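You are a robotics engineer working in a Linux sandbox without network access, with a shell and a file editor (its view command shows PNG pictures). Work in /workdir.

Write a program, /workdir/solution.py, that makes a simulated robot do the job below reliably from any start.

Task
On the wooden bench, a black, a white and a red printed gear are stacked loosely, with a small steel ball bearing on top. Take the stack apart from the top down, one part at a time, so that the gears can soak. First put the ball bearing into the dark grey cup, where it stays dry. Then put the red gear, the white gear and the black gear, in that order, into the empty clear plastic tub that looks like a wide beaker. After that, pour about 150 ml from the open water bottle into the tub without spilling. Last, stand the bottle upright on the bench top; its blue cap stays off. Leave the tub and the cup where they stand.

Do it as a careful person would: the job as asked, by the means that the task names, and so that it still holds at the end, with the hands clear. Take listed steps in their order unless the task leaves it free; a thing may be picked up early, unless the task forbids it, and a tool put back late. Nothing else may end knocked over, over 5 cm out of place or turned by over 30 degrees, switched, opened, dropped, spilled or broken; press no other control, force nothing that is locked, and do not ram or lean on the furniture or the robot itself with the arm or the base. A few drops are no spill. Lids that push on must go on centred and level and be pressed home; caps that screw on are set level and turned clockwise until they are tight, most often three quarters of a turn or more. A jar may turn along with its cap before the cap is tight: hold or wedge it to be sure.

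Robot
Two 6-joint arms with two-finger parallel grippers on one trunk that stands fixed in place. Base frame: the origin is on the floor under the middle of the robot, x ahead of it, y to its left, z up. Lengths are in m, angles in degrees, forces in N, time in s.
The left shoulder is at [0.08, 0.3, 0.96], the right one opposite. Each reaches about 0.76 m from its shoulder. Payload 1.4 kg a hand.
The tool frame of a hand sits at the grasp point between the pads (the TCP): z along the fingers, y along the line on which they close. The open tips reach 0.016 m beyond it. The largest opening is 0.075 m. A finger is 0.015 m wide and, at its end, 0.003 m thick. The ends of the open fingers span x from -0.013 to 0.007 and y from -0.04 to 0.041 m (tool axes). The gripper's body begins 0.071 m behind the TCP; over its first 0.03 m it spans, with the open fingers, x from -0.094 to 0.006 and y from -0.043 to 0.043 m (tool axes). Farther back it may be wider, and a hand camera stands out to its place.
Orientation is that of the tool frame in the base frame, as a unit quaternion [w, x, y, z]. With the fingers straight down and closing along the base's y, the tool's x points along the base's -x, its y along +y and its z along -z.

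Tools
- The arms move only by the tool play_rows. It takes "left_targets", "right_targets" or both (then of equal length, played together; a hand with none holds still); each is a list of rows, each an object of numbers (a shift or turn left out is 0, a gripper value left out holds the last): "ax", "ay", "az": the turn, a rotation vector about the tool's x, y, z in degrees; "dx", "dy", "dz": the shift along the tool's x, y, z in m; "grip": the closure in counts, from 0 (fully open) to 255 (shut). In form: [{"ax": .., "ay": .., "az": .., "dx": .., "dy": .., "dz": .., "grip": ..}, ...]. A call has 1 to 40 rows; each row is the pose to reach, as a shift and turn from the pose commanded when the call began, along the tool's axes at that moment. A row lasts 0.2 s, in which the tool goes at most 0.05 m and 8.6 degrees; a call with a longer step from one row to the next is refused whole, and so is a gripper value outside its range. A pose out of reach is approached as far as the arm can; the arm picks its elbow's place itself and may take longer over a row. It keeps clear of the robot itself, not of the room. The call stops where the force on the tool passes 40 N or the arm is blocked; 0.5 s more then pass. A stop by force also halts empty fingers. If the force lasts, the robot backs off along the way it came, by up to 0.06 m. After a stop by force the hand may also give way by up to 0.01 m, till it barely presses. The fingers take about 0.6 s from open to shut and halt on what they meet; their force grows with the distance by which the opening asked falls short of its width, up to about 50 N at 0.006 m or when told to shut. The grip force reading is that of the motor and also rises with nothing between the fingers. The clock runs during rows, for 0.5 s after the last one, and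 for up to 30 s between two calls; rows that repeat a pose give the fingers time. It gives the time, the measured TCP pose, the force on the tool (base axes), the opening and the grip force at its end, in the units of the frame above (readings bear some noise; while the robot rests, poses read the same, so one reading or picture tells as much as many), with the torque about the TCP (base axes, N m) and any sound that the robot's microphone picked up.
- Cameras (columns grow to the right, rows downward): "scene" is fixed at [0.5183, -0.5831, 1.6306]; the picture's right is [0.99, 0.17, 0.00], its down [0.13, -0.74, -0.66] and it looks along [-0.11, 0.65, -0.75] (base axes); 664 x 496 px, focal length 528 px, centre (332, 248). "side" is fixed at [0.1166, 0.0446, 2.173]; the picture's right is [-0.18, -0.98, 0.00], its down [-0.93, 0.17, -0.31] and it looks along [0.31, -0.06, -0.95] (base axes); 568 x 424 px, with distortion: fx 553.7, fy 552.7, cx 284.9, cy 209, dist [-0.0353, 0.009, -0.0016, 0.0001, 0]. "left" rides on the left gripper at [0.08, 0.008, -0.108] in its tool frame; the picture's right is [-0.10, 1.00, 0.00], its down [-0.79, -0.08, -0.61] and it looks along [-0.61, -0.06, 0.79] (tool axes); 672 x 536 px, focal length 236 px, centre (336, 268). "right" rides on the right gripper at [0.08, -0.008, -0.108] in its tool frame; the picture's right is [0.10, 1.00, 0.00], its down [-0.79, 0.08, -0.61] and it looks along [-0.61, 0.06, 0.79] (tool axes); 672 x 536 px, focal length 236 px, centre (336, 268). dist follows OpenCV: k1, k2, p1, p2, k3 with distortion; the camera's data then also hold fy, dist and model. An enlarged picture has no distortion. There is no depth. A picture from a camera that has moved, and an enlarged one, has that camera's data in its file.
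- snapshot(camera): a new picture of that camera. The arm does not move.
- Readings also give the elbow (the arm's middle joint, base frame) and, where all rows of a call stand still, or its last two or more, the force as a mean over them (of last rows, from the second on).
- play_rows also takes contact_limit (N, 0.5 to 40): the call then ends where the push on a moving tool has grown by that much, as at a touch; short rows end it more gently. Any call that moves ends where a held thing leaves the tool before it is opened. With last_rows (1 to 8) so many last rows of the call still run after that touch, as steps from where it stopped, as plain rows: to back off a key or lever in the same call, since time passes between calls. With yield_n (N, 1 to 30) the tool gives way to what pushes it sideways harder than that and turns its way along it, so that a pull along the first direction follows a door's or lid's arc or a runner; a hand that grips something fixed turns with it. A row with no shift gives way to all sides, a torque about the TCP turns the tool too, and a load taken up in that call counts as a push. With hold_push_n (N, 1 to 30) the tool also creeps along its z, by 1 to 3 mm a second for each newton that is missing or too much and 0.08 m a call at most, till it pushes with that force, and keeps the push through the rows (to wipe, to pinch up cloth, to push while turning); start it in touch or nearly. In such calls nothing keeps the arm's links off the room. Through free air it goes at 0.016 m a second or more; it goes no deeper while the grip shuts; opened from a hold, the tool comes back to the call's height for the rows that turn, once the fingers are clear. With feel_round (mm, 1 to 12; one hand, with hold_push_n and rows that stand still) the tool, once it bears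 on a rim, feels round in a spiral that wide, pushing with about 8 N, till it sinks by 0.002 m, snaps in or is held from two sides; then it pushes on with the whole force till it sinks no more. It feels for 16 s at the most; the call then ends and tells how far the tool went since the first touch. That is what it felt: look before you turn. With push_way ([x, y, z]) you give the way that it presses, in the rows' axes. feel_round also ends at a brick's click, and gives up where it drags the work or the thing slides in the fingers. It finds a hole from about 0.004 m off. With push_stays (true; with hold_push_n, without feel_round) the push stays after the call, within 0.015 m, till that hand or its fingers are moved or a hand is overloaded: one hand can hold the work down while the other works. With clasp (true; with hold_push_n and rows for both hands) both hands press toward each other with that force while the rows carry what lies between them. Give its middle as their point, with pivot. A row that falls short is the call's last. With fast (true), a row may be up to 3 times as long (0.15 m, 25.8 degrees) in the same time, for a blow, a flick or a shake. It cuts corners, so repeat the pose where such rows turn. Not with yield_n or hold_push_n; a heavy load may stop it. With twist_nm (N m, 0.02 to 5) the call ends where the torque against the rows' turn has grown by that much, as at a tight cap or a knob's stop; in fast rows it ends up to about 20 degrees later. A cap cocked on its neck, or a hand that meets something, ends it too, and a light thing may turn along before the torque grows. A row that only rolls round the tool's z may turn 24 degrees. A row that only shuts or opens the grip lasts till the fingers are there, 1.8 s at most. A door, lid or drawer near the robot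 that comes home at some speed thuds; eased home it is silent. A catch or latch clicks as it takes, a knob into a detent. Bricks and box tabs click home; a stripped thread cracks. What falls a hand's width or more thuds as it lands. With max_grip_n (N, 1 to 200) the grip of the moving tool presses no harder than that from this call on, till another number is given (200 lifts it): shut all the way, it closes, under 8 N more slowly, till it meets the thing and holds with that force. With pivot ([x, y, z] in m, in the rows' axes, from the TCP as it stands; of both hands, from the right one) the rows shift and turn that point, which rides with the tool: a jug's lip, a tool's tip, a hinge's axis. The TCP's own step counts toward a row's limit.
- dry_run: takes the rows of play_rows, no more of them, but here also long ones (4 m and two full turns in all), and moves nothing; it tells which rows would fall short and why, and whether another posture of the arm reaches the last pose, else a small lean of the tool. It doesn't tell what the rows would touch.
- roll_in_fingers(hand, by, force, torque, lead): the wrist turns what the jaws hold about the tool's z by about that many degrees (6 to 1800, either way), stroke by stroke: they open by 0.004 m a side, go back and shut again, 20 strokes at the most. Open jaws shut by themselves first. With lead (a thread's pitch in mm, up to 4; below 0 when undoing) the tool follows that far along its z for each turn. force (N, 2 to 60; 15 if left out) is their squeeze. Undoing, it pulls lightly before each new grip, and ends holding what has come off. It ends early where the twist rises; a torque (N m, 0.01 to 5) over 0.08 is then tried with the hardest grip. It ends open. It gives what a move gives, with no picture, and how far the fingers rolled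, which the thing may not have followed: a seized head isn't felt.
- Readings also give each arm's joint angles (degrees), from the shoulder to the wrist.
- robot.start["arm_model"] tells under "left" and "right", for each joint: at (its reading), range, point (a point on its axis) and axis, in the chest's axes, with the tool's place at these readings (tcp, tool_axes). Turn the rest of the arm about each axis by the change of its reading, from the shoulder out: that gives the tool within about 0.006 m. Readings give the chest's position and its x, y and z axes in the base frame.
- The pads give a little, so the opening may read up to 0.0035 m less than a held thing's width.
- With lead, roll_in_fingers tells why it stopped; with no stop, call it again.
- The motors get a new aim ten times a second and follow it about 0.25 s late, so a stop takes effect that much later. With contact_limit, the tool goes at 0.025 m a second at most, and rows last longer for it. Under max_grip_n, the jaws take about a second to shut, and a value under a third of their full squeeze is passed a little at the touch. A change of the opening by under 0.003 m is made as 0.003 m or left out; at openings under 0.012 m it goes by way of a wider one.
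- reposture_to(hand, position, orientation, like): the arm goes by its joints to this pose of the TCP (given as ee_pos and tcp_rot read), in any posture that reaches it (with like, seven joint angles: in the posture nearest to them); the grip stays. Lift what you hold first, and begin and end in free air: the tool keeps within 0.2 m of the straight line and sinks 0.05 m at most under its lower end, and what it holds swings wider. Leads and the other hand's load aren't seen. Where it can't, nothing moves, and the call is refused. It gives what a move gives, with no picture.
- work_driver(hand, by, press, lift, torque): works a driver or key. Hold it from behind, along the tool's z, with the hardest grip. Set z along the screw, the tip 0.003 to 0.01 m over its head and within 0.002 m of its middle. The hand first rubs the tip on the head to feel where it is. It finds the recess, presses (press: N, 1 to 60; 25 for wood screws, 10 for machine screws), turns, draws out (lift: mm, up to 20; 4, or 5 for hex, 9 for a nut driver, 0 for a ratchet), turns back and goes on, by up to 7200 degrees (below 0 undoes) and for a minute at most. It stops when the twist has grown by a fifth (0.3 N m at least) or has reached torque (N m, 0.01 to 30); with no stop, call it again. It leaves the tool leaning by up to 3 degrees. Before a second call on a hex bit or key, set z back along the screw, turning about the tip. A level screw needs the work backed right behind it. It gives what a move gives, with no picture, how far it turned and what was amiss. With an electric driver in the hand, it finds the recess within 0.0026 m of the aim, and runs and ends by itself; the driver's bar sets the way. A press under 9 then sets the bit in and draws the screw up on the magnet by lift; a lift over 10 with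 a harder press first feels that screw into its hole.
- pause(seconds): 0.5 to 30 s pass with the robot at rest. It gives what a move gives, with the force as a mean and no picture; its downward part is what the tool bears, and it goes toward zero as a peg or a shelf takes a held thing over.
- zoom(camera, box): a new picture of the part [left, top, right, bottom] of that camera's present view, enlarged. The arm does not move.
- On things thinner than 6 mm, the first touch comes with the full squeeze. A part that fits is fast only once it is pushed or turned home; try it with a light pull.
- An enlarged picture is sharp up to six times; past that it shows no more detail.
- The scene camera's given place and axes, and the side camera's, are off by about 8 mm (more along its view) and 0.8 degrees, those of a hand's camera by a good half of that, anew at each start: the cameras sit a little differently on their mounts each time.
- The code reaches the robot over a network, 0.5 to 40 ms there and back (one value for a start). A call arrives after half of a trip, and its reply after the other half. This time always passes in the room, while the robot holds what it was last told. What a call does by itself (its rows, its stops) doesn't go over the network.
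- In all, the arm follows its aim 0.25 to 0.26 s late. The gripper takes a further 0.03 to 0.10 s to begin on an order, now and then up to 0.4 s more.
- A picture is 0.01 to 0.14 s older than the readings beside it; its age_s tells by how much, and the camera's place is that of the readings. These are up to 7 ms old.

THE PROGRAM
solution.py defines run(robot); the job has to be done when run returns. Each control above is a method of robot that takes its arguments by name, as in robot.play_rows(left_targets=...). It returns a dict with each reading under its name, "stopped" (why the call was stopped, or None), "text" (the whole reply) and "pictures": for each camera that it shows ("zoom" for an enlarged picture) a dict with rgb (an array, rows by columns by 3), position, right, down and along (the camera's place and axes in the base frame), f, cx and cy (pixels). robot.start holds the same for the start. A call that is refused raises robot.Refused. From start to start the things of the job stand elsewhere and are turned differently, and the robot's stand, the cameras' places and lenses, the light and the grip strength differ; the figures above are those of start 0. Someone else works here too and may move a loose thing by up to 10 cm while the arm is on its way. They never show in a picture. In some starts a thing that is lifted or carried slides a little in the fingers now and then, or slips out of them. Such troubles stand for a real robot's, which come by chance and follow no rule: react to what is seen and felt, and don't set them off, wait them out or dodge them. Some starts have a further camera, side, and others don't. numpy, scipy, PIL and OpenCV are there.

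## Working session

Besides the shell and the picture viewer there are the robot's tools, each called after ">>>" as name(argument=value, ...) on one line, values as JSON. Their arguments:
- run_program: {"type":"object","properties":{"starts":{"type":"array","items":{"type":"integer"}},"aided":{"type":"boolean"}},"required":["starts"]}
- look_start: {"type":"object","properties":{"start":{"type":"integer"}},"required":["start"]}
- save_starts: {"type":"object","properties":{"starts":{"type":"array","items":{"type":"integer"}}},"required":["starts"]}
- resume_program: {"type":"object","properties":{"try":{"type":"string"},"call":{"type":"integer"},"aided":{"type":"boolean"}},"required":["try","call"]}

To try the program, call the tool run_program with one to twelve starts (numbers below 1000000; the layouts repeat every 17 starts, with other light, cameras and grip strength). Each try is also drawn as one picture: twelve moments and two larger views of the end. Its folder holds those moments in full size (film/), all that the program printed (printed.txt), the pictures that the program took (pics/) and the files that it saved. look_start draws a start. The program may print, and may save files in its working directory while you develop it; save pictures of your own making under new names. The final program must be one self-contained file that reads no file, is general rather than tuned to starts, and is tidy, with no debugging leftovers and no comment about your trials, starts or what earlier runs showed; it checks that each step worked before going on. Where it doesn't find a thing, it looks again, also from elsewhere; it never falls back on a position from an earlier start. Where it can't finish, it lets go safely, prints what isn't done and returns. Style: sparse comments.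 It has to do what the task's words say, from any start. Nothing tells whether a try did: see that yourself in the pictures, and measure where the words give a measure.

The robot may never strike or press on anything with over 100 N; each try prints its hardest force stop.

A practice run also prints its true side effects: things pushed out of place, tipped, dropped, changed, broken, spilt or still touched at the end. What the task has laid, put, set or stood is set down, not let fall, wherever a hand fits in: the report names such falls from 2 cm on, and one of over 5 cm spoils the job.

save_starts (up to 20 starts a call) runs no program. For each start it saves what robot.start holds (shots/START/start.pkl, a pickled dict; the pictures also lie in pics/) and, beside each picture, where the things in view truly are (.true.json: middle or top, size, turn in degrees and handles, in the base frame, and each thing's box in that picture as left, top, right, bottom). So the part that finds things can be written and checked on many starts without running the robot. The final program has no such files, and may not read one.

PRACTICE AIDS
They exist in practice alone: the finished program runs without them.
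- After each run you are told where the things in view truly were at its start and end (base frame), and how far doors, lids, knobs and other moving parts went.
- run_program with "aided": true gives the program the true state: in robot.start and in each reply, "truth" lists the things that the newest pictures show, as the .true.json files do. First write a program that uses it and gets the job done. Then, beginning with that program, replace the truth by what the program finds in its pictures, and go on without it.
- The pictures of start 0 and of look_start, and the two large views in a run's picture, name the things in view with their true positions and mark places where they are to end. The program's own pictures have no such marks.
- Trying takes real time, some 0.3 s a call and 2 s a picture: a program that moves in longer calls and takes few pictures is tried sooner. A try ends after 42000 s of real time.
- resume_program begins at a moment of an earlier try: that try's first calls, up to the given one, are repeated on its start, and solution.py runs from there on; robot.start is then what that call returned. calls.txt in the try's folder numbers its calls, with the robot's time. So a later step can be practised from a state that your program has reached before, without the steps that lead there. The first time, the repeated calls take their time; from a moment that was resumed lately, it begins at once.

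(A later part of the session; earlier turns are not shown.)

View /workdir/dev/a.png

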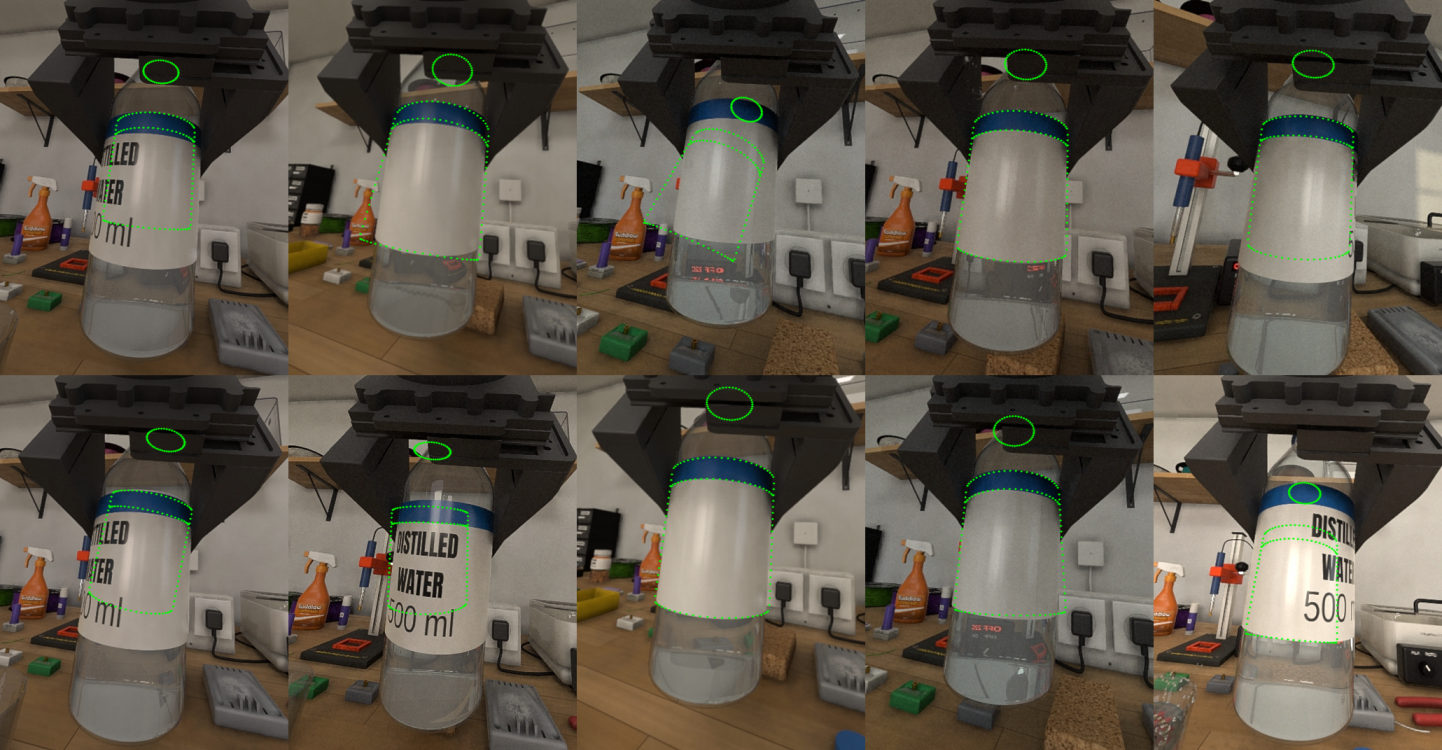

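```bash
cd /workdir/dev; cat mk.sh; wc -l k.py v0.py s.py a.py pl.py j2.py po.py j3.py hook.py relook.py nopour.py; cat ed.py; cat hook.py; cat nopour.py; cat relook.py
```

```text
#!/bin/sh
# mk.sh [extra dev files...]  -> solution.py
cd /workdir/dev; cat k.py v0.py s.py a.py pl.py j2.py po.py j3.py "$@" > ../solution.py; python3 -m py_compile ../solution.py
  189 k.py
  179 v0.py
   52 s.py
  181 a.py
   56 pl.py
  164 j2.py
   95 po.py
  335 j3.py
   54 hook.py
   12 relook.py
    2 nopour.py
 1319 total
def sub(f,*pairs):
    s=open('/workdir/dev/'+f).read()
    for a,b in zip(pairs[::2],pairs[1::2]):
        assert s.count(a)==1,(f,a,s.count(a)); s=s.replace(a,b)
    open('/workdir/dev/'+f,'w').write(s)


# ---- dev hook
import pickle, traceback, sys, time
np.set_printoptions(precision=1, suppress=True, linewidth=200)
NAMES={'bearing':'ball bearing','red':'red printed gear','white':'white printed gear','black':'black printed gear','cup':'grey bead cup','tub':'clear soak tub','bottle':'distilled water bottle','cap':'lid'}
LOG=[];MOVES=[];TRUE={};TAG=[''];LAST=[None];NOTE=[];STATE={}
def slim(r): return {k:v for k,v in r.items() if k not in('pictures','truth')}
def true_foot(n):
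    t=TRUE[NAMES[n]]; return np.r_[t['centre'][:2],t['foot_top_z'][0]]
def where():
    f=sys._getframe(2); out=[]; name=''
    while f:
        if f.f_code.co_name in('find','survey','take','come_over','put','take_bottle','set_down','line_up','aim','fill','park','find_fingers','recover','hunt','see_pile','see_held','dev_release'): out.append(f.f_code.co_name)
        name=name or (f.f_code.co_name not in('run','_run') and (f.f_locals.get('name') or f.f_locals.get('part'))) or ''
        f=f.f_back
    return (out[0] if out else '')+' '+(name if isinstance(name,str) else '')
def flush():
    v=LAST[0]; LAST[0]=None
    if v is not None: e=LOG[-1]; e['pic']=dict(e['pic'],position=v.eye,right=v.axes[0],down=v.axes[1],along=v.axes[2])
class Spy:
    def __init__(s,r):
        s.r=r; s.start=r.start; s.Refused=r.Refused; s.last=r.start; s.note(r.start)
    def note(s,r):
        for t in r.get('truth') or []: TRUE[t['name']]=t
    def __getattr__(s,name):
        f=getattr(s.r,name)
        def call(**kw):
            r=f(**kw); s.note(r)
            if name in('zoom','snapshot'):
                pic=r['pictures']['zoom' if name=='zoom' else kw['camera']]
                flush(); pic=dict(pic); w=where(); pic['rgb']=cv2.imencode('.png',pic['rgb'])[1] if w.startswith('fill') else cv2.imencode('.jpg',pic['rgb'],[cv2.IMWRITE_JPEG_QUALITY,98,cv2.IMWRITE_JPEG_SAMPLING_FACTOR,cv2.IMWRITE_JPEG_SAMPLING_FACTOR_444])[1]
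                LOG.append(dict(tag=w,wall=time.time(),cam=kw['camera'],pic=pic,T=dict(TRUE),read=slim(s.last),clock=r.get('clock'),call=len(MOVES)+len(LOG)))
            else:
                s.last=r; MOVES.append((name,kw,slim(r),where()))
            return r
        return call
_zoom_on=zoom_on
def zoom_on(*a):
    v=_zoom_on(*a); LOG[-1]['view']=(v.eye,v.axes); LAST[0]=v; return v
_locate=locate
def locate(view,shape,foot,*a,**k):
    r=_locate(view,shape,foot,*a,**k); n=[k for k,v in SHAPES.items() if v is shape][0]
    LOG[-1].setdefault('fits',[]).append((n,foot,*r)); return r
_print=print
def print(*a,**k): _print('[%d/%d]'%(len(LOG),len(MOVES)),*a,**k)
_run=run
def run(robot):
    t0=time.process_time()
    try: _run(Spy(robot))
    except Exception: print(traceback.format_exc()[-1500:])
    finally:
        flush()
        pickle.dump((LOG,MOVES,STATE),open('log.pkl','wb')); print('cpu %.0f clock %.0f'%(time.process_time()-t0,MOVES[-1][2]['clock']))
def fill(self): self.look()
Pour.fill=fill
_let_go=Job.let_go
def let_go(self,arm,width):
    dev_release(self,arm,width)
def dev_release(self,arm,width):
    p,R=arm.pose(); arm.look(p-.01*UP,.06); n=list(self.done)[-1]; v=self.done[n]; F=turn(2,bearing_of(R[:,2]))
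    if TRUE and v=='tub':
        true=np.array(TRUE[NAMES[n]]['centre'])-true_foot(v); bel=p+R@self.middle-self.foot
        lag=(p-tool_pose(arm.side,arm.goal)[0])@F
        print(n,'true',true@F*1000,'-bel',(true-bel)@F*1000,'lag',lag*1000,'tilt %.0f'%np.degrees(np.arccos(-R[2,2])),'gh %.1f'%(1000*((R@(CORNER-self.middle))[2]+SIZES[n][0][1]/2)))
    k=len(MOVES); _let_go(self,arm,width); arm.look(p-.01*UP,.06)
    if len(MOVES)-k>2: print('retries',[m[2][arm.side+'_gripper_width'] for m in MOVES[k:]])
Job.let_go=let_go
```

```bash
cd /workdir/dev; cat k.py v0.py s.py
```

```text
"""Take the gear stack apart, put the gears to soak and pour 150 ml of water on them."""
import cv2
import numpy as np
from scipy import ndimage
from scipy.optimize import least_squares
from scipy.spatial.transform import Rotation

BENCH = 0.85
UP = np.array([0.0, 0.0, 1.0])
OPEN = 0.075


# ---------------------------------------------------------------- geometry

def turn(axis, degrees):
    """Rotation matrices about the x, y or z axis."""
    a = np.radians(np.asarray(degrees, float))
    i, j = (axis + 1) % 3, (axis + 2) % 3
    m = np.zeros(a.shape + (3, 3))
    m[..., axis, axis] = 1
    m[..., i, i] = m[..., j, j] = np.cos(a)
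    m[..., j, i], m[..., i, j] = np.sin(a), -np.sin(a)
    return m


def rotation(vector):
    return Rotation.from_rotvec(vector, degrees=True).as_matrix()


def rotvec(matrix):
    return Rotation.from_matrix(matrix).as_rotvec(degrees=True)


def facing(heading, tilt):
    """Tool axes with a level closing line and the fingers leaning forward from straight down."""
    return turn(2, heading) @ turn(1, 180 - np.asarray(tilt, float))


def norm(v):
    return np.linalg.norm(v, axis=-1)


def unit(v):
    return v / np.maximum(norm(v), 1e-12)[..., None]


def bearing_of(v):
    return np.degrees(np.arctan2(v[..., 1], v[..., 0]))


def choices(*ranges):
    return [a.ravel() for a in np.meshgrid(*ranges, indexing="ij")]


def place(p, R, points):
    """Tool-frame points in the base frame, for one pose or many."""
    return p[..., None, :] + points @ np.swapaxes(R, -1, -2)


# ---------------------------------------------------------------- the arm's body

UPPER, FORE, FORE_BEND, WRIST = 0.264, 0.2522, 13.76, 0.074
WRIST_TO_TCP = np.array([0.044, 0.0, 0.1663])
LOW = np.array([-140.0, -84, 30, -85, -84, -114])
HIGH = np.array([140.0, 114, 170, 85, 84, 114])
TIP = np.array([0.0, 0.0, 0.016])

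FINGER_EDGE = np.array(
    [(6, z) for z in (16, 8, 0, *range(-6, -40, -3), -45, -55, -66)] + list(np.linspace((-6, 16), (-51, -36), 18))
    + [(-62, -43), (-78, -49), (-95, -52), (-95, -68), (-20, -30), (-20, -55), (-50, -60)]) / 1000
PALM = np.array(
    [(x, y, -76, 14) for x in (-84, -58, -30, -4) for y in (-34, 0, 34)]
    + [(-44, 0, z, 32) for z in (-105, -130, -155, -180)] + [(-83, 0, -97, 20)]
    + [(x, 0, -116, 12) for x in (0, 17, 34, 51, 68)] + [(87, 0, -116, 26)]) / 1000


def finger_points(opening):
    x, z = FINGER_EDGE.T
    thick = np.interp(z, [-0.055, -0.014, 0.016], [0.025, 0.0075, 0.003])
    return np.concatenate([np.c_[x, s * (opening / 2 + t), z] for s in (-1, 1) for t in (0 * thick, thick)])


def shoulder(side):
    return np.array([0.06, 0.3 if side == "left" else -0.3, 0.96])


def joints_for(side, p, R):
    """Joint angles for tool poses, and how far (degrees) they stay inside their ranges."""
    w = p - R @ WRIST_TO_TCP - shoulder(side)
    a1 = bearing_of(w)
    m = turn(2, -a1) @ R
    a5 = -np.degrees(np.arcsin(np.clip(m[..., 1, 2], -1, 1)))
    a6 = np.degrees(np.arctan2(m[..., 1, 0], m[..., 1, 1]))
    pitch = (np.degrees(np.arctan2(m[..., 0, 2], m[..., 2, 2])) + 60) % 360 - 60
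    x = norm(w[..., :2]) - 0.02 - WRIST * np.sin(np.radians(pitch))
    z = w[..., 2] - WRIST * np.cos(np.radians(pitch))
    c = (x * x + z * z - UPPER ** 2 - FORE ** 2) / (2 * UPPER * FORE)
    bend = np.arccos(np.clip(c, -1, 1))
    a2 = np.degrees(np.arctan2(x, z) - np.arctan2(FORE * np.sin(bend), UPPER + FORE * np.cos(bend)))
    a3 = np.degrees(bend) + FORE_BEND
    q = np.stack([a1, a2, a3, pitch - a2 - a3, a5, a6], -1)
    return q, np.minimum(q - LOW, HIGH - q).min(-1)


def chain(side, q):
    """Elbow, wrist joint, wrist centre, wrist axes and the tool's pose at these joint angles."""
    yaw = turn(2, q[..., 0])
    elbow = shoulder(side) + 0.02 * yaw[..., 0] + UPPER * (yaw @ turn(1, q[..., 1]))[..., 2]
    joint = elbow + FORE * (yaw @ turn(1, q[..., 1] + q[..., 2] - FORE_BEND))[..., 2]
    axes = yaw @ turn(1, q[..., 1:4].sum(-1))
    centre = joint + WRIST * axes[..., 2]
    R = axes @ turn(0, q[..., 4]) @ turn(2, q[..., 5])
    return elbow, joint, centre, axes, centre + R @ WRIST_TO_TCP, R


def tool_pose(side, q):
    return chain(side, q)[4:]


def arm_balls(side, q):
    """Centres and radii of balls that cover the arm up to the fingers' roots."""
    elbow, joint, centre, axes, p, R = chain(side, q)
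    links = [elbow + t * (joint - elbow) for t in (0.0, 0.3, 0.55, 0.8, 1.0)]
    links += [centre - d * axes[..., 0] for d in (0.055, 0.08)] + [(joint + centre) / 2 - 0.03 * axes[..., 0]]
    radii = np.r_[0.05, 0.045, 0.045, 0.045, 0.048, 0.038, 0.038, 0.04, PALM[:, 3]]
    return np.concatenate([np.stack(links, -2), place(p, R, PALM[:, :3])], -2), radii


def gap_to_posts(points, radii, posts):
    """Least distance from balls to upright cylinders (x, y, radius, top)."""
    gap = np.full(points.shape[:-2], 1.0)
    for x, y, r, top in posts:
        out = np.hypot(points[..., 0] - x, points[..., 1] - y) - r
        over = points[..., 2] - top
        d = np.where((out > 0) & (over > 0), np.hypot(out, over), np.maximum(out, over))
        gap = np.minimum(gap, (d - radii).min(-1))
    return gap


def gap_to_balls(points, radii, others, other_radii):
    squares = (points ** 2).sum(-1)[..., None] + (others ** 2).sum(-1) - 2 * points @ others.T
    return (np.sqrt(np.maximum(squares, 0)) - radii[:, None] - other_radii).min((-2, -1))


def line(q0, q1, step=2.0):
    n = int(np.ceil(np.abs(q1 - q0).max() / step)) + 1
    return np.linspace(q0, q1, max(n, 2))


def route(side, q0, q1, gap, need=0.02):
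    """A short joint path with room around it; gap(q) gives the room at many postures."""
    rng = np.random.default_rng(0)
    ends = gap(np.array([q0, q1]))

    def cost(a, b):
        q = line(a, b, 2.5)
        p = tool_pose(side, q)[0]
        floor = np.full(len(q), need)
        for end, room in zip((q0, q1), ends):
            floor = np.minimum(floor, room - 0.002 + 0.15 * norm(p - tool_pose(side, end)[0]))
        room = gap(q)
        if (room < floor).any():
            return np.inf
        length = norm(np.diff(p, axis=0)) + norm(np.diff(q, axis=0)) * 0.001
        return (length * (1 + (0.05 / np.maximum(room[1:], 0.008)) ** 2)).sum() + 0.03

    best, path = cost(q0, q1), [q0, q1]
    if gap(line(q0, q1)).min() > 0.05:
        return path
    for spread in (12.0, 25.0, 40.0):
        mix = np.clip(rng.uniform(-0.3, 1.3, (400, 1)), 0, 1)
        vias = q0 + mix * (q1 - q0) + rng.normal(size=(400, 6)) * spread * [0.7, 1, 1, 1, 0.5, 0.5]
        vias = np.clip(vias, LOW, HIGH)
        vias = vias[gap(vias) > need + 0.01][:70]
        there = np.array([cost(q0, v) for v in vias])
        back = np.array([cost(v, q1) for v in vias])
        for i in np.argsort(there)[:7]:
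            for j in np.argsort(back)[:7]:
                if there[i] + back[j] < best:
                    total = there[i] + cost(vias[i], vias[j]) + back[j]
                    if total < best:
                        best, path = total, [q0, vias[i], vias[j], q1]
        for v, total in zip(vias, there + back):
            if total < best:
                best, path = total, [q0, v, q1]
        if np.isfinite(best):
            return path
    return None

# ---------------------------------------------------------------- pictures

def smooth(image, sigma):
    return cv2.GaussianBlur(image.astype(np.float32), (0, 0), sigma)


class View:
    """A picture with its camera."""

    def __init__(self, picture):
        self.rgb = picture["rgb"]
        self.eye = np.array(picture["position"], float)
        self.axes = np.array([picture["right"], picture["down"], picture["along"]], float)
        self.f, self.centre = picture["f"], np.array([picture["cx"], picture["cy"]])
        self.size = np.array(self.rgb.shape[1::-1])
        self.layers = {}

    def pixel(self, points):
        d = (points - self.eye) @ self.axes.T
        return self.centre + self.f * d[..., :2] / np.maximum(d[..., 2:], 1e-3)

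    def ray(self, pixels):
        d = (pixels - self.centre) / self.f
        return unit(d @ self.axes[:2] + self.axes[2])

    def layer(self, name, blur):
        """A blurred log-colour channel. The layer haze is warm where wood shows, bare or through clear plastic."""
        key = name, round(max(blur, 0.7), 1)
        if not self.layers:
            r, g, b = np.moveaxis(np.log(smooth(self.rgb, 0.6) + 8), 2, 0)
            self.layers = {"warm": r - b, "red": r - g, "light": g, "pale": b, "dark": -r}
        if key not in self.layers and name == "haze":
            wood = self.wood()
            image = smooth(self.layers["warm"] * wood, key[1]) / np.maximum(smooth(wood, key[1]), 1e-3)
            self.layers[key] = np.where(wood, image, np.float32("nan"))
        elif key not in self.layers:
            self.layers[key] = smooth(self.layers[name], key[1])
        return self.layers[key]

    def wood(self):
        if "wood" not in self.layers:
            warm = self.layer("warm", 1.2)
            brown = np.abs(self.layer("red", 1.2) - 0.39 * warm) < 0.09
            usual = np.percentile(np.r_[warm[brown & (warm > 0.38)], 0.6], 65)
            mask = brown & (warm > 0.47 * usual) & (warm < 1.35 * usual)
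            self.layers["wood"] = ndimage.binary_erosion(mask, iterations=2, border_value=1)
        return self.layers["wood"]

    def sample(self, image, points):
        uv = (self.pixel(points) - 0.5).astype(np.float32)
        flat = uv.reshape(-1, uv.shape[-2], 2)
        return cv2.remap(image, flat, None, cv2.INTER_LINEAR, borderMode=cv2.BORDER_CONSTANT,
                         borderValue=np.nan).reshape(uv.shape[:-1])


def ring(radius, z, start=0, end=360, n=48):
    """Points and tangents of an arc; angle 0 faces the camera."""
    a = np.radians(start + (end - start) * (np.arange(n) + 0.5) / n)
    return np.c_[radius * np.cos(a), radius * np.sin(a), z + 0 * a], np.c_[-np.sin(a), np.cos(a), 0 * a]


def flanks(eye, low, high, n=12):
    """The two outlines of a cone between (radius, z) low and high, and the angle at which they lie."""
    slope = (high[0] - low[0]) / (high[1] - low[1])
    a = np.arccos(np.clip((low[0] + slope * (eye[2] - low[1])) / eye[0], -1, 1))
    r, z = np.linspace(low, high, 2 * n + 1)[1::2].T
    points = np.concatenate([np.c_[r * np.cos(a), s * r * np.sin(a), z] for s in (1, -1)])
    tangents = np.concatenate([np.tile([slope * np.cos(a), s * slope * np.sin(a), 1], (n, 1)) for s in (1, -1)])
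    return (points, tangents), np.degrees(a)


def edge(eye, curve, layer, step, across=None, rough=0.0):
    """A curve across which a layer rises by about step, outwards or along the direction across."""
    points, tangents = curve
    n = unit(np.cross(tangents, points - eye))
    out = points * [1, 1, 0] if across is None else across
    return points, n * np.sign((n * out).sum(-1))[:, None], layer, step, rough


class Shape:
    """Edges of a round thing that stands on its origin; build(eye) lists them for a camera in its x-z plane."""

    def __init__(self, build, middle, grain, size):
        self.build, self.middle, self.grain, self.size = build, middle, grain, size

    def rate(self, view, middles, axes, width):
        """How well the edges lie on the picture's, for many poses; about 0.4 for a good fit."""
        to_eye = ((view.eye - middles)[:, None] @ axes)[:, 0]
        R = axes @ turn(2, bearing_of(to_eye))
        feet = middles - self.middle * axes[..., 2]
        eye = np.array([norm(to_eye[:, :2]).mean(), 0, to_eye[:, 2].mean() + self.middle])
        scale = view.f / norm(to_eye).mean()
        width = max(width, 1.0 / scale)
        total, count = 0, 0
        for points, n, layer, step, rough in self.build(eye):
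            span = max(width, rough)
            image = view.layer(layer, 0.6 * span * scale)
            rise = (view.sample(image, place(feet, R, points + span * n))
                    - view.sample(image, place(feet, R, points - span * n))) / step
            total, count = total + np.nan_to_num(rise / (1 + np.abs(rise))).sum(-1), count + len(points)
        return total / count


def climb(score, start, spread, widths, n=128, rounds=5):
    """Cross-entropy search from coarse to fine; score(x, width) rates many rows at once."""
    rng = np.random.default_rng(0)
    mean, cov = np.array(start, float), np.diag(np.square(spread, dtype=float))
    for width in widths:
        for _ in range(rounds):
            x = rng.multivariate_normal(mean, cov, n, method="eigh")
            x[0] = mean
            best = x[np.argsort(-score(x, width))[:n // 8]]
            d = best - mean
            mean, cov = best.mean(0), 0.6 * d.T @ d / len(d) + 0.4 * cov
        cov = 1.5 * cov
    return mean, float(score(mean[None], widths[-1])[0])


def peaks(points, scores, apart, count):
    chosen = []
    for i in np.argsort(-scores):
        if all(norm(points[i] - points[j]) > apart for j in chosen):
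            chosen.append(i)
            if len(chosen) == count:
                break
    return chosen


def locate(view, shape, foot, axes=np.eye(3), reach=0.02, depth=0.01, lean=3.0, tries=3):
    """Fits a shape near a guess. Gives its foot, its axes and the fit's score."""
    middle = foot + shape.middle * axes[:, 2]
    ray = unit(middle - view.eye)
    across = unit(np.cross(ray, view.axes[1]))
    frame = np.array([across, np.cross(ray, across), ray])
    distance = norm(middle - view.eye)

    def poses(x):
        middles = view.eye + (1 + x[:, 2:3] / distance) * (x[:, :2] @ frame[:2] + distance * ray)
        return middles, axes @ turn(0, x[:, 3]) @ turn(1, x[:, 4])

    def score(x, width):
        doubt = (x[:, 2] / depth) ** 2 + (x[:, 3] ** 2 + x[:, 4] ** 2) / lean ** 2
        return shape.rate(view, *poses(x), width) - 0.001 * doubt

    grain = max(shape.grain, distance / view.f)
    ticks = np.arange(-int(reach / grain), int(reach / grain) + 1) * grain
    deep = min(grain * distance / shape.size, depth)
    grid = np.stack(np.meshgrid(ticks, ticks, [0, -deep, deep] if deep < depth else [0], 0, 0), -1).reshape(-1, 5)
    widths = grain / np.array([1, 2, 4, 8])
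    spread = [grain / 2, grain / 2, deep, lean * 0.7, lean * 0.7]
    fits = [climb(score, grid[i], spread, widths[:2], 64, 4)
            for i in peaks(grid[:, :2], score(grid, grain), 2.5 * grain, tries)]
    x, best = climb(score, max(fits, key=lambda fit: fit[1])[0], np.array(spread) / 2, widths[1:])
    middles, leaned = poses(x[None])
    return middles[0] - shape.middle * leaned[0, :, 2], leaned[0], best


def on_level(view, shape, guess, reach, depth, lean):
    """Fits a shape that stands as high as the guess. Gives the fit's score and the foot."""
    foot, axes, fit = locate(view, shape, guess, reach=reach, depth=depth, lean=lean)
    ray = foot + shape.middle * axes[:, 2] - view.eye
    return fit, view.eye + ray * (guess[2] + shape.middle - view.eye[2]) / ray[2] - shape.middle * UP


def search(view, shape, z, count=3):
    """The likeliest feet of a shape that stands at this height anywhere on the front of the bench."""
    feet, scores = [], []
    for x, y in zip(*choices((0.36, 0.57), np.arange(-0.48, 0.4, 0.16))):
        grain = max(shape.grain, 1.2 * norm(view.eye - [x + 0.1, y + 0.08, z]) / view.f)
        tile = np.c_[(*choices(np.arange(x, x + 0.21, grain), np.arange(y, y + 0.16, grain), [z]),)]
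        uv = view.pixel(tile + shape.middle * UP)
        tile = tile[((uv > 0) & (uv < view.size)).all(-1)]
        if len(tile):
            feet.append(tile)
            scores.append(shape.rate(view, tile + shape.middle * UP, np.eye(3)[None], 0.7 * grain))
    if not feet:
        return []
    feet, scores = np.concatenate(feet), np.concatenate(scores)
    return [feet[i] for i in peaks(feet, scores, shape.size / 2, count)]


# ---------------------------------------------------------------- the things

def bearing_edges(eye):
    return [edge(eye, ring(0.0088, 0.007), "light", 1), edge(eye, ring(0.0064, 0.007, n=32), "dark", 1),
            edge(eye, ring(0.011, 0.007, 90, 270, 24), "warm", 0.5)]


def cup_edges(eye):
    sides, a = flanks(eye, (0.0315, 0), (0.035, 0.075))
    return [edge(eye, sides, "warm", 0.4), edge(eye, ring(0.035, 0.075, a, 360 - a, 36), "warm", 0.4),
            edge(eye, ring(0.0315, 0, -a, a, 24), "warm", 0.4), edge(eye, ring(0.0328, 0.075, -80, 80, 32), "light", 0.5)]


def tub_edges(eye):
    sides, a = flanks(eye, (0.0415, 0.003), (0.049, 0.075))
    return [edge(eye, ring(0.049, 0.075, n=96), "haze", 0.05), edge(eye, sides, "haze", 0.05),
            edge(eye, ring(0.0384, 0.003, n=48), "haze", 0.04)]


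def bottle_edges(eye):
    sides, a = flanks(eye, (0.033, 0.038), (0.033, 0.1135), 20)
    lower, band, upper = (ring(0.033, z, 8 - a, a - 8, 24) for z in (0.038, 0.102, 0.1135))
    return [edge(eye, sides, "warm", 0.3), edge(eye, lower, "light", 0.3, UP), edge(eye, band, "warm", -0.7, UP),
            edge(eye, upper, "warm", 0.7, UP), edge(eye, ring(0.0163, 0.1705), "warm", 0.7)]


def collar_edges(eye):
    return [edge(eye, ring(0.0163, 0, -135, 135), "warm", 0.7), edge(eye, ring(0.0135, 0.003, -120, 120, 32), "warm", -0.7)]


def neck_edges(eye):
    band, upper = (ring(0.033, z, -65, 65, 20) for z in (-0.0685, -0.057))
    return [edge(eye, ring(0.016, 0, -110, 110), "warm", 0.7), edge(eye, band, "warm", -0.7, UP), edge(eye, upper, "warm", 0.7, UP)]


def gear(radius, height, layer, step):
    def edges(eye):
        sides, a = flanks(eye, (radius - 0.0003, 0.001), (radius - 0.0003, height - 0.001))
        return [edge(eye, sides, layer, step, rough=0.0005),
                edge(eye, ring(radius - 0.002, height, a, 360 - a, 28), layer, step, rough=0.0012),
                edge(eye, ring(radius - 0.002, 0, -a, a, 28), layer, step, rough=0.0012)]
    return Shape(edges, height / 2, 0.0025, radius)


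SHAPES = {"bearing": Shape(bearing_edges, 0.007, 0.0012, 0.01), "cup": Shape(cup_edges, 0.05, 0.003, 0.04),
          "tub": Shape(tub_edges, 0.05, 0.003, 0.05), "bottle": Shape(bottle_edges, 0.1, 0.004, 0.06),
          "neck": Shape(neck_edges, 0, 0.0015, 0.017), "collar": Shape(collar_edges, 0, 0.0015, 0.017),
          "red": gear(0.022, 0.017, "red", -0.7), "white": gear(0.026, 0.017, "pale", -0.5),
          "black": gear(0.03, 0.011, "dark", -0.7)}
LEAST_FIT = {"cup": 0.2, "tub": 0.1, "bottle": 0.17, "red": 0.2, "white": 0.25, "black": 0.25, "bearing": 0.15}
```

```bash
cd /workdir/dev; cat a.py pl.py
```

```text
# ---------------------------------------------------------------- the arm

SLACK = np.array([0.15, 0.6, 0.3, 0.26, 0.22, 0.2])
WIGGLE = np.outer([1.6, -1.6, 1.6, -1.6, 1.2, -1.2, 0.7, -0.7, 0, 0], [0.25, 0.9, -0.55, 0.45, 0.35, 0.3])


class Trouble(Exception):
    """A step can't go on as planned."""


class Slipped(Trouble):
    """The held thing has left the fingers."""


class Lost(Trouble):
    """A thing isn't seen where it was."""


class Moved(Trouble):
    """A thing is seen some way from where it was."""


def zoom_on(robot, camera, view, point, radius):
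    """An enlarged picture of the ball of this radius round a point."""
    half = np.clip(view.f * radius / norm(point - view.eye) / view.size[1], 1 / 12, 0.5) * view.size
    middle = np.clip(view.pixel(point), half, view.size - half)
    box = np.clip(np.round([middle - half, middle + half]), 0, view.size).astype(int)
    return View(robot.zoom(camera=camera, box=box.ravel().tolist())["pictures"]["zoom"])


class Scene:
    """The fixed camera."""

    def __init__(self, robot):
        self.robot, self.camera, self.offset = robot, View(robot.start["pictures"]["scene"]), np.zeros(3)

    def look(self, point, radius):
        return zoom_on(self.robot, "scene", self.camera, point, radius)


def sweep(p0, R0, p1, R1, n=24):
    t = np.linspace(0, 1, n)[:, None]
    return p0 + t * (p1 - p0), R0 @ rotation(t * rotvec(R0.T @ R1))


class Arm:
    """One arm. Its poses are the readings, turned by the lean that its camera last found."""

    def __init__(self, robot, side):
        self.robot, self.side, self.reply = robot, side, robot.start
        self.aim = p, R = self.read()
        self.slack, self.lean, self.shift, self.offset = np.zeros(6), np.eye(3), np.zeros(3), np.zeros(3)
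        self.sag, self.goal, self.home, self.way_out = np.zeros(6), np.zeros(6), None, None
        self.load = np.zeros((0, 4))
        self.camera = View(robot.start["pictures"][side])
        self.eye, self.eye_axes = (self.camera.eye - p) @ R, self.camera.axes @ R

    def read(self):
        w, x, y, z = self.reply[self.side + "_tcp_rot"]
        return np.array(self.reply[self.side + "_ee_pos"], float), Rotation.from_quat([x, y, z, w]).as_matrix()

    def pose(self):
        p, R = self.read()
        return p, self.lean @ R

    def joints(self, p, R):
        return joints_for(self.side, p, self.lean.T @ R)

    def posture(self):
        return joints_for(self.side, *self.read())[0]

    def width(self):
        return self.reply[self.side + "_gripper_width"]

    def balls(self, q):
        """Balls that cover the arm and what it carries."""
        balls, radii = arm_balls(self.side, q)
        return np.concatenate([balls, place(*tool_pose(self.side, q), self.load[:, :3])], -2), np.r_[radii, self.load[:, 3]]

    def play(self, rows, **options):
        try:
            self.reply = self.robot.play_rows(**{self.side + "_targets": rows}, **options)
        except self.robot.Refused as refusal:
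            return str(refusal)
        return self.reply["stopped"] or ("out of reach" in self.reply["text"] and "out of reach")

    def follow(self, qs, pace=1.0, gain=1.0, fine=False, **options):
        """Runs along a joint path, leading each joint by its sag, which is learnt with this gain, and by its slack.

        A fine move ends with a fading wiggle that frees the joints from their friction.
        """
        here = self.posture()
        sag = np.clip(joints_for(self.side, *self.aim)[0] - here - SLACK * self.slack, -7, 7)
        self.sag, self.goal = self.sag + gain * (sag - self.sag), self.goal + gain * (here - self.goal)
        qs = np.r_[[self.goal], qs]
        p, R = tool_pose(self.side, qs)
        steps = np.maximum(norm(np.diff(p, axis=0)) / 0.03, norm(rotvec(np.swapaxes(R[:-1], 1, 2) @ R[1:])) / 6)
        way = np.r_[0, np.cumsum(steps + 1e-9)]
        t = np.linspace(0, 1, int(np.ceil(1.3 * way[-1] / pace)) + 1)[1:]
        aims = []
        for q in np.array([np.interp(way[-1] * (0.4 * t + 0.6 * t * t * (3 - 2 * t)), way, q) for q in qs.T]).T:
            self.slack, self.goal = np.clip(self.slack + (q - self.goal) / 0.15, -1, 1), q
            aims.append(tool_pose(self.side, q + self.sag + SLACK * self.slack))
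        if fine:
            self.slack, aims = np.zeros(6), aims[:-1] + list(zip(*tool_pose(self.side, self.goal + self.sag + WIGGLE)))
        for k in range(0, len(aims), 40):
            p0, R0 = self.aim
            rows = [dict(zip(("dx", "dy", "dz", "ax", "ay", "az"), np.r_[(p - p0) @ R0, rotvec(R0.T @ R)].tolist()))
                    for p, R in aims[k:k + 40]]
            self.aim = aims[k + len(rows) - 1]
            stopped = self.play(rows, **options)
            if stopped:
                self.aim = self.read()
                raise (Slipped if "held thing" in stopped else Trouble)(f"the {self.side} arm was stopped: {stopped}")

    def slide(self, p, R=None, pace=1.0, **options):
        """Moves in a straight line."""
        p0, R0 = self.pose()
        self.follow(self.joints(*sweep(p0, R0, p, R0 if R is None else R))[0], pace, **options)

    def settle(self, p, R, within=0.001, pace=0.5, tries=5):
        for _ in range(tries):
            p0, R0 = self.pose()
            if norm(p - p0) < within and norm(rotvec(R0.T @ R)) < 800 * within:
                break
            self.slide(p, R, pace, gain=1.0 if self.slack.any() else 0.6, fine=True)

    def grip(self, opening, **options):
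        self.play([{"grip": int(round(255 * (1 - np.clip(opening / OPEN, 0, 1))))}], **options)
        return self.width()

    def mounted(self, view, p, R):
        view.eye, view.axes = p + R @ (self.eye - self.shift), self.eye_axes @ R.T
        return view

    def look(self, point, radius):
        view = zoom_on(self.robot, self.side, self.mounted(self.camera, *self.pose()), point, radius)
        R = view.axes.T @ self.eye_axes
        return self.mounted(view, view.eye - R @ self.eye, self.lean @ R)

    def find_fingers(self):
        """Finds how the camera sits on its mount from the fingers' edges."""
        p, R = self.pose()
        view = self.mounted(self.look(p + R @ [0, 0, 0.005], 0.05), np.zeros(3), np.eye(3))
        points, normals = [], []
        for s in (-1, 1):
            y = s * self.width() / 2
            for a, b, out, n in (((-0.008, y, 0.0134), (-0.0276, y, -0.012), (0, -s, 0), 16),
                                 ((0.0065, y + s * 0.0027, 0.015), (0.0065, y + s * 0.0076, -0.012), (0, s, 0), 16),
                                 ((0.0065, y + s * 0.0005, 0.016), (0.0065, y + s * 0.002, 0.016), (1, 0, 1), 5)):
                normal = unit(np.cross(np.subtract(b, a), a - view.eye))
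                points += list(np.linspace(a, b, n))
                normals += n * [normal * np.sign(normal @ out)]
        points, normals = np.array(points), np.array(normals)

        def score(x, width):
            at, blur = x[:, None] + points, 4 * width * view.f
            rise = sum(view.sample(image, at + width * normals) - view.sample(image, at - width * normals)
                       for image in (view.layer("light", blur), view.layer("warm", blur))) / 0.8
            return np.nan_to_num(rise / (1 + np.abs(rise))).mean(-1)

        grid = np.stack(np.meshgrid(*3 * [np.arange(-7, 8) * 0.002]), -1).reshape(-1, 3) - self.shift
        shift, fit = climb(score, grid[np.argmax(score(grid, 0.002))], 3 * [0.001], (0.001, 0.0005, 0.00025))
        if fit > 0.2:
            self.shift = self.shift + shift
        return fit

    def measure(self, shape, guess, reach, depth=0.012, lean=2.0, trust=(0.6, 0.6), least=0.17):
        """Locates an upright thing and learns from its axis how the hand leans, in roll and in pitch."""
        view = self.look(guess + shape.middle * UP, 1.4 * shape.size + reach)
        foot, axes, fit = locate(view, shape, guess, reach=reach, depth=depth, lean=lean)
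        middle = foot + shape.middle * axes[:, 2]
        if fit < least or norm(middle - shape.middle * UP - guess) > 1.5 * reach + depth:
            return None
        p, error = self.read()[0], np.degrees(np.cross(axes[:, 2], UP))
        pitch = (error @ view.axes[0]) * view.axes[0]
        fix = rotation(trust[0] * (error - pitch) + trust[1] * pitch)
        self.lean = fix @ self.lean
        return p + fix @ (middle - p) - shape.middle * UP


# ---------------------------------------------------------------- planning

SIZES = {"cup": [(0.036, 0.075)], "tub": [(0.05, 0.075)], "bottle": [(0.033, 0.145), (0.019, 0.188)],
         "black": [(0.03, 0.014)], "white": [(0.026, 0.02)], "red": [(0.022, 0.02)], "bearing": [(0.011, 0.007)]}
BOTTLE_BALLS = np.array([(0, 0, 0.02, 0.036), (0, 0, 0.055, 0.034), (0, 0, 0.09, 0.034), (0, 0, 0.12, 0.034),
                         (0, 0, 0.15, 0.024), (0, 0, 0.176, 0.018)])
BOTTLE_OUTLINE = np.array([(0.033, z) for z in np.linspace(0, 0.125, 14)]
                          + list(np.linspace((0.0305, 0.134), (0.0135, 0.168), 8)) + [(0.017, 0.17), (0.0135, 0.188)])
PARTS = ("black", "white", "red", "bearing")
LEVEL = {"white": 0.014, "red": 0.034, "bearing": 0.054}
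GRIP_HEIGHT = {"black": 0.0025, "white": 0.0105, "red": 0.0105, "bearing": -0.0015}
GAPE = {"black": OPEN, "white": OPEN, "red": 0.068, "bearing": 0.034}
INSIDE = {"cup": (0.029, 0.0328), "tub": (0.0384, 0.0465)}
CORNER = np.array([0.006, 0.0, 0.016])
LIP, NECK = np.array([0.0135, 0.0, 0.188]), np.array([0.0, 0.0, 0.1705])


def over(foot, part, R, up):
    """Where the TCP is when the fingers' lowest corner is this far above its grip on a part."""
    return foot + (GRIP_HEIGHT[part] + up) * UP - R @ CORNER - 0.3 * up * R[..., 2] * [1, 1, 0]


def beside(foot, R, back):
    """Where the TCP is when it is this far short of its grip on the bottle."""
    return foot + (0.095 + 0.15 * back) * UP + (0.005 - back) * unit(R[..., 2] * [1, 1, 0])


def deepest(vessel, points):
    """The lowest height of an origin at which its points (many sets of them) clear a vessel's wall."""
    low, high = INSIDE[vessel]
    out = norm(points[..., :2]) + (0.002 if vessel == "cup" else 0)
    lowest = np.where(out > high, 0.076, np.interp(out, [low, high], [0.0, 0.075]))
    return (lowest - points[..., 2]).max(-1)


def pour_path(tub, gap, way, spin, hold, tips):
    """Tool poses that tip the bottle, held at the pose hold in its own axes, towards the bearing way.

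    The stream runs along the wall, near the bearing gap. The lip comes as low as the bottle and the hand clear the rim.
    """
    side = (gap - np.asarray(way) + 180) % 360 - 180
    lip = 0.031 * turn(2, side + np.clip(90 * np.sign(side) - side, -45, 45))[..., None, :, 0] - [0.012, 0, 0]
    lip *= np.minimum(0.032 / norm(lip), 1)[..., None]
    tips, way, spin = np.asarray(tips, float), turn(2, way)[..., None, :, :], turn(2, spin)[..., None, :, :]
    R, hand = turn(1, tips), np.r_[finger_points(0.063), PALM[:12, :3] + [-0.01, 0, 0.01]]
    hand = place(np.zeros(3), R @ spin, place(*hold, hand))
    bottle = place(np.zeros(3), R, np.insert(BOTTLE_OUTLINE, 1, 0, axis=1))
    feet = lip - np.outer(np.interp(tips, [0, 20, 55, 75], [0.07, 0.04, 0.012, 0]), [1, 0, 0]) - R @ LIP
    rim = 0.082 + np.interp(tips, [45, 74], [0.025, 0])[:, None]
    lift = np.interp(tips, [0, 40, 70], [0.11, 0.055, 0.034]) - (feet[..., None, :] + bottle)[..., 2].min(-1)
    for points in (feet[..., None, :] + bottle, feet[..., None, :] + hand):
        lift = np.maximum(lift, (rim - np.maximum(norm(points[..., :2]) - 0.053, 0) - points[..., 2]).max(-1))
    feet, R = tub + (way @ (feet + lift[..., None] * UP)[..., None])[..., 0], way @ R @ spin
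    return feet + R @ hold[0], R @ hold[1]
```

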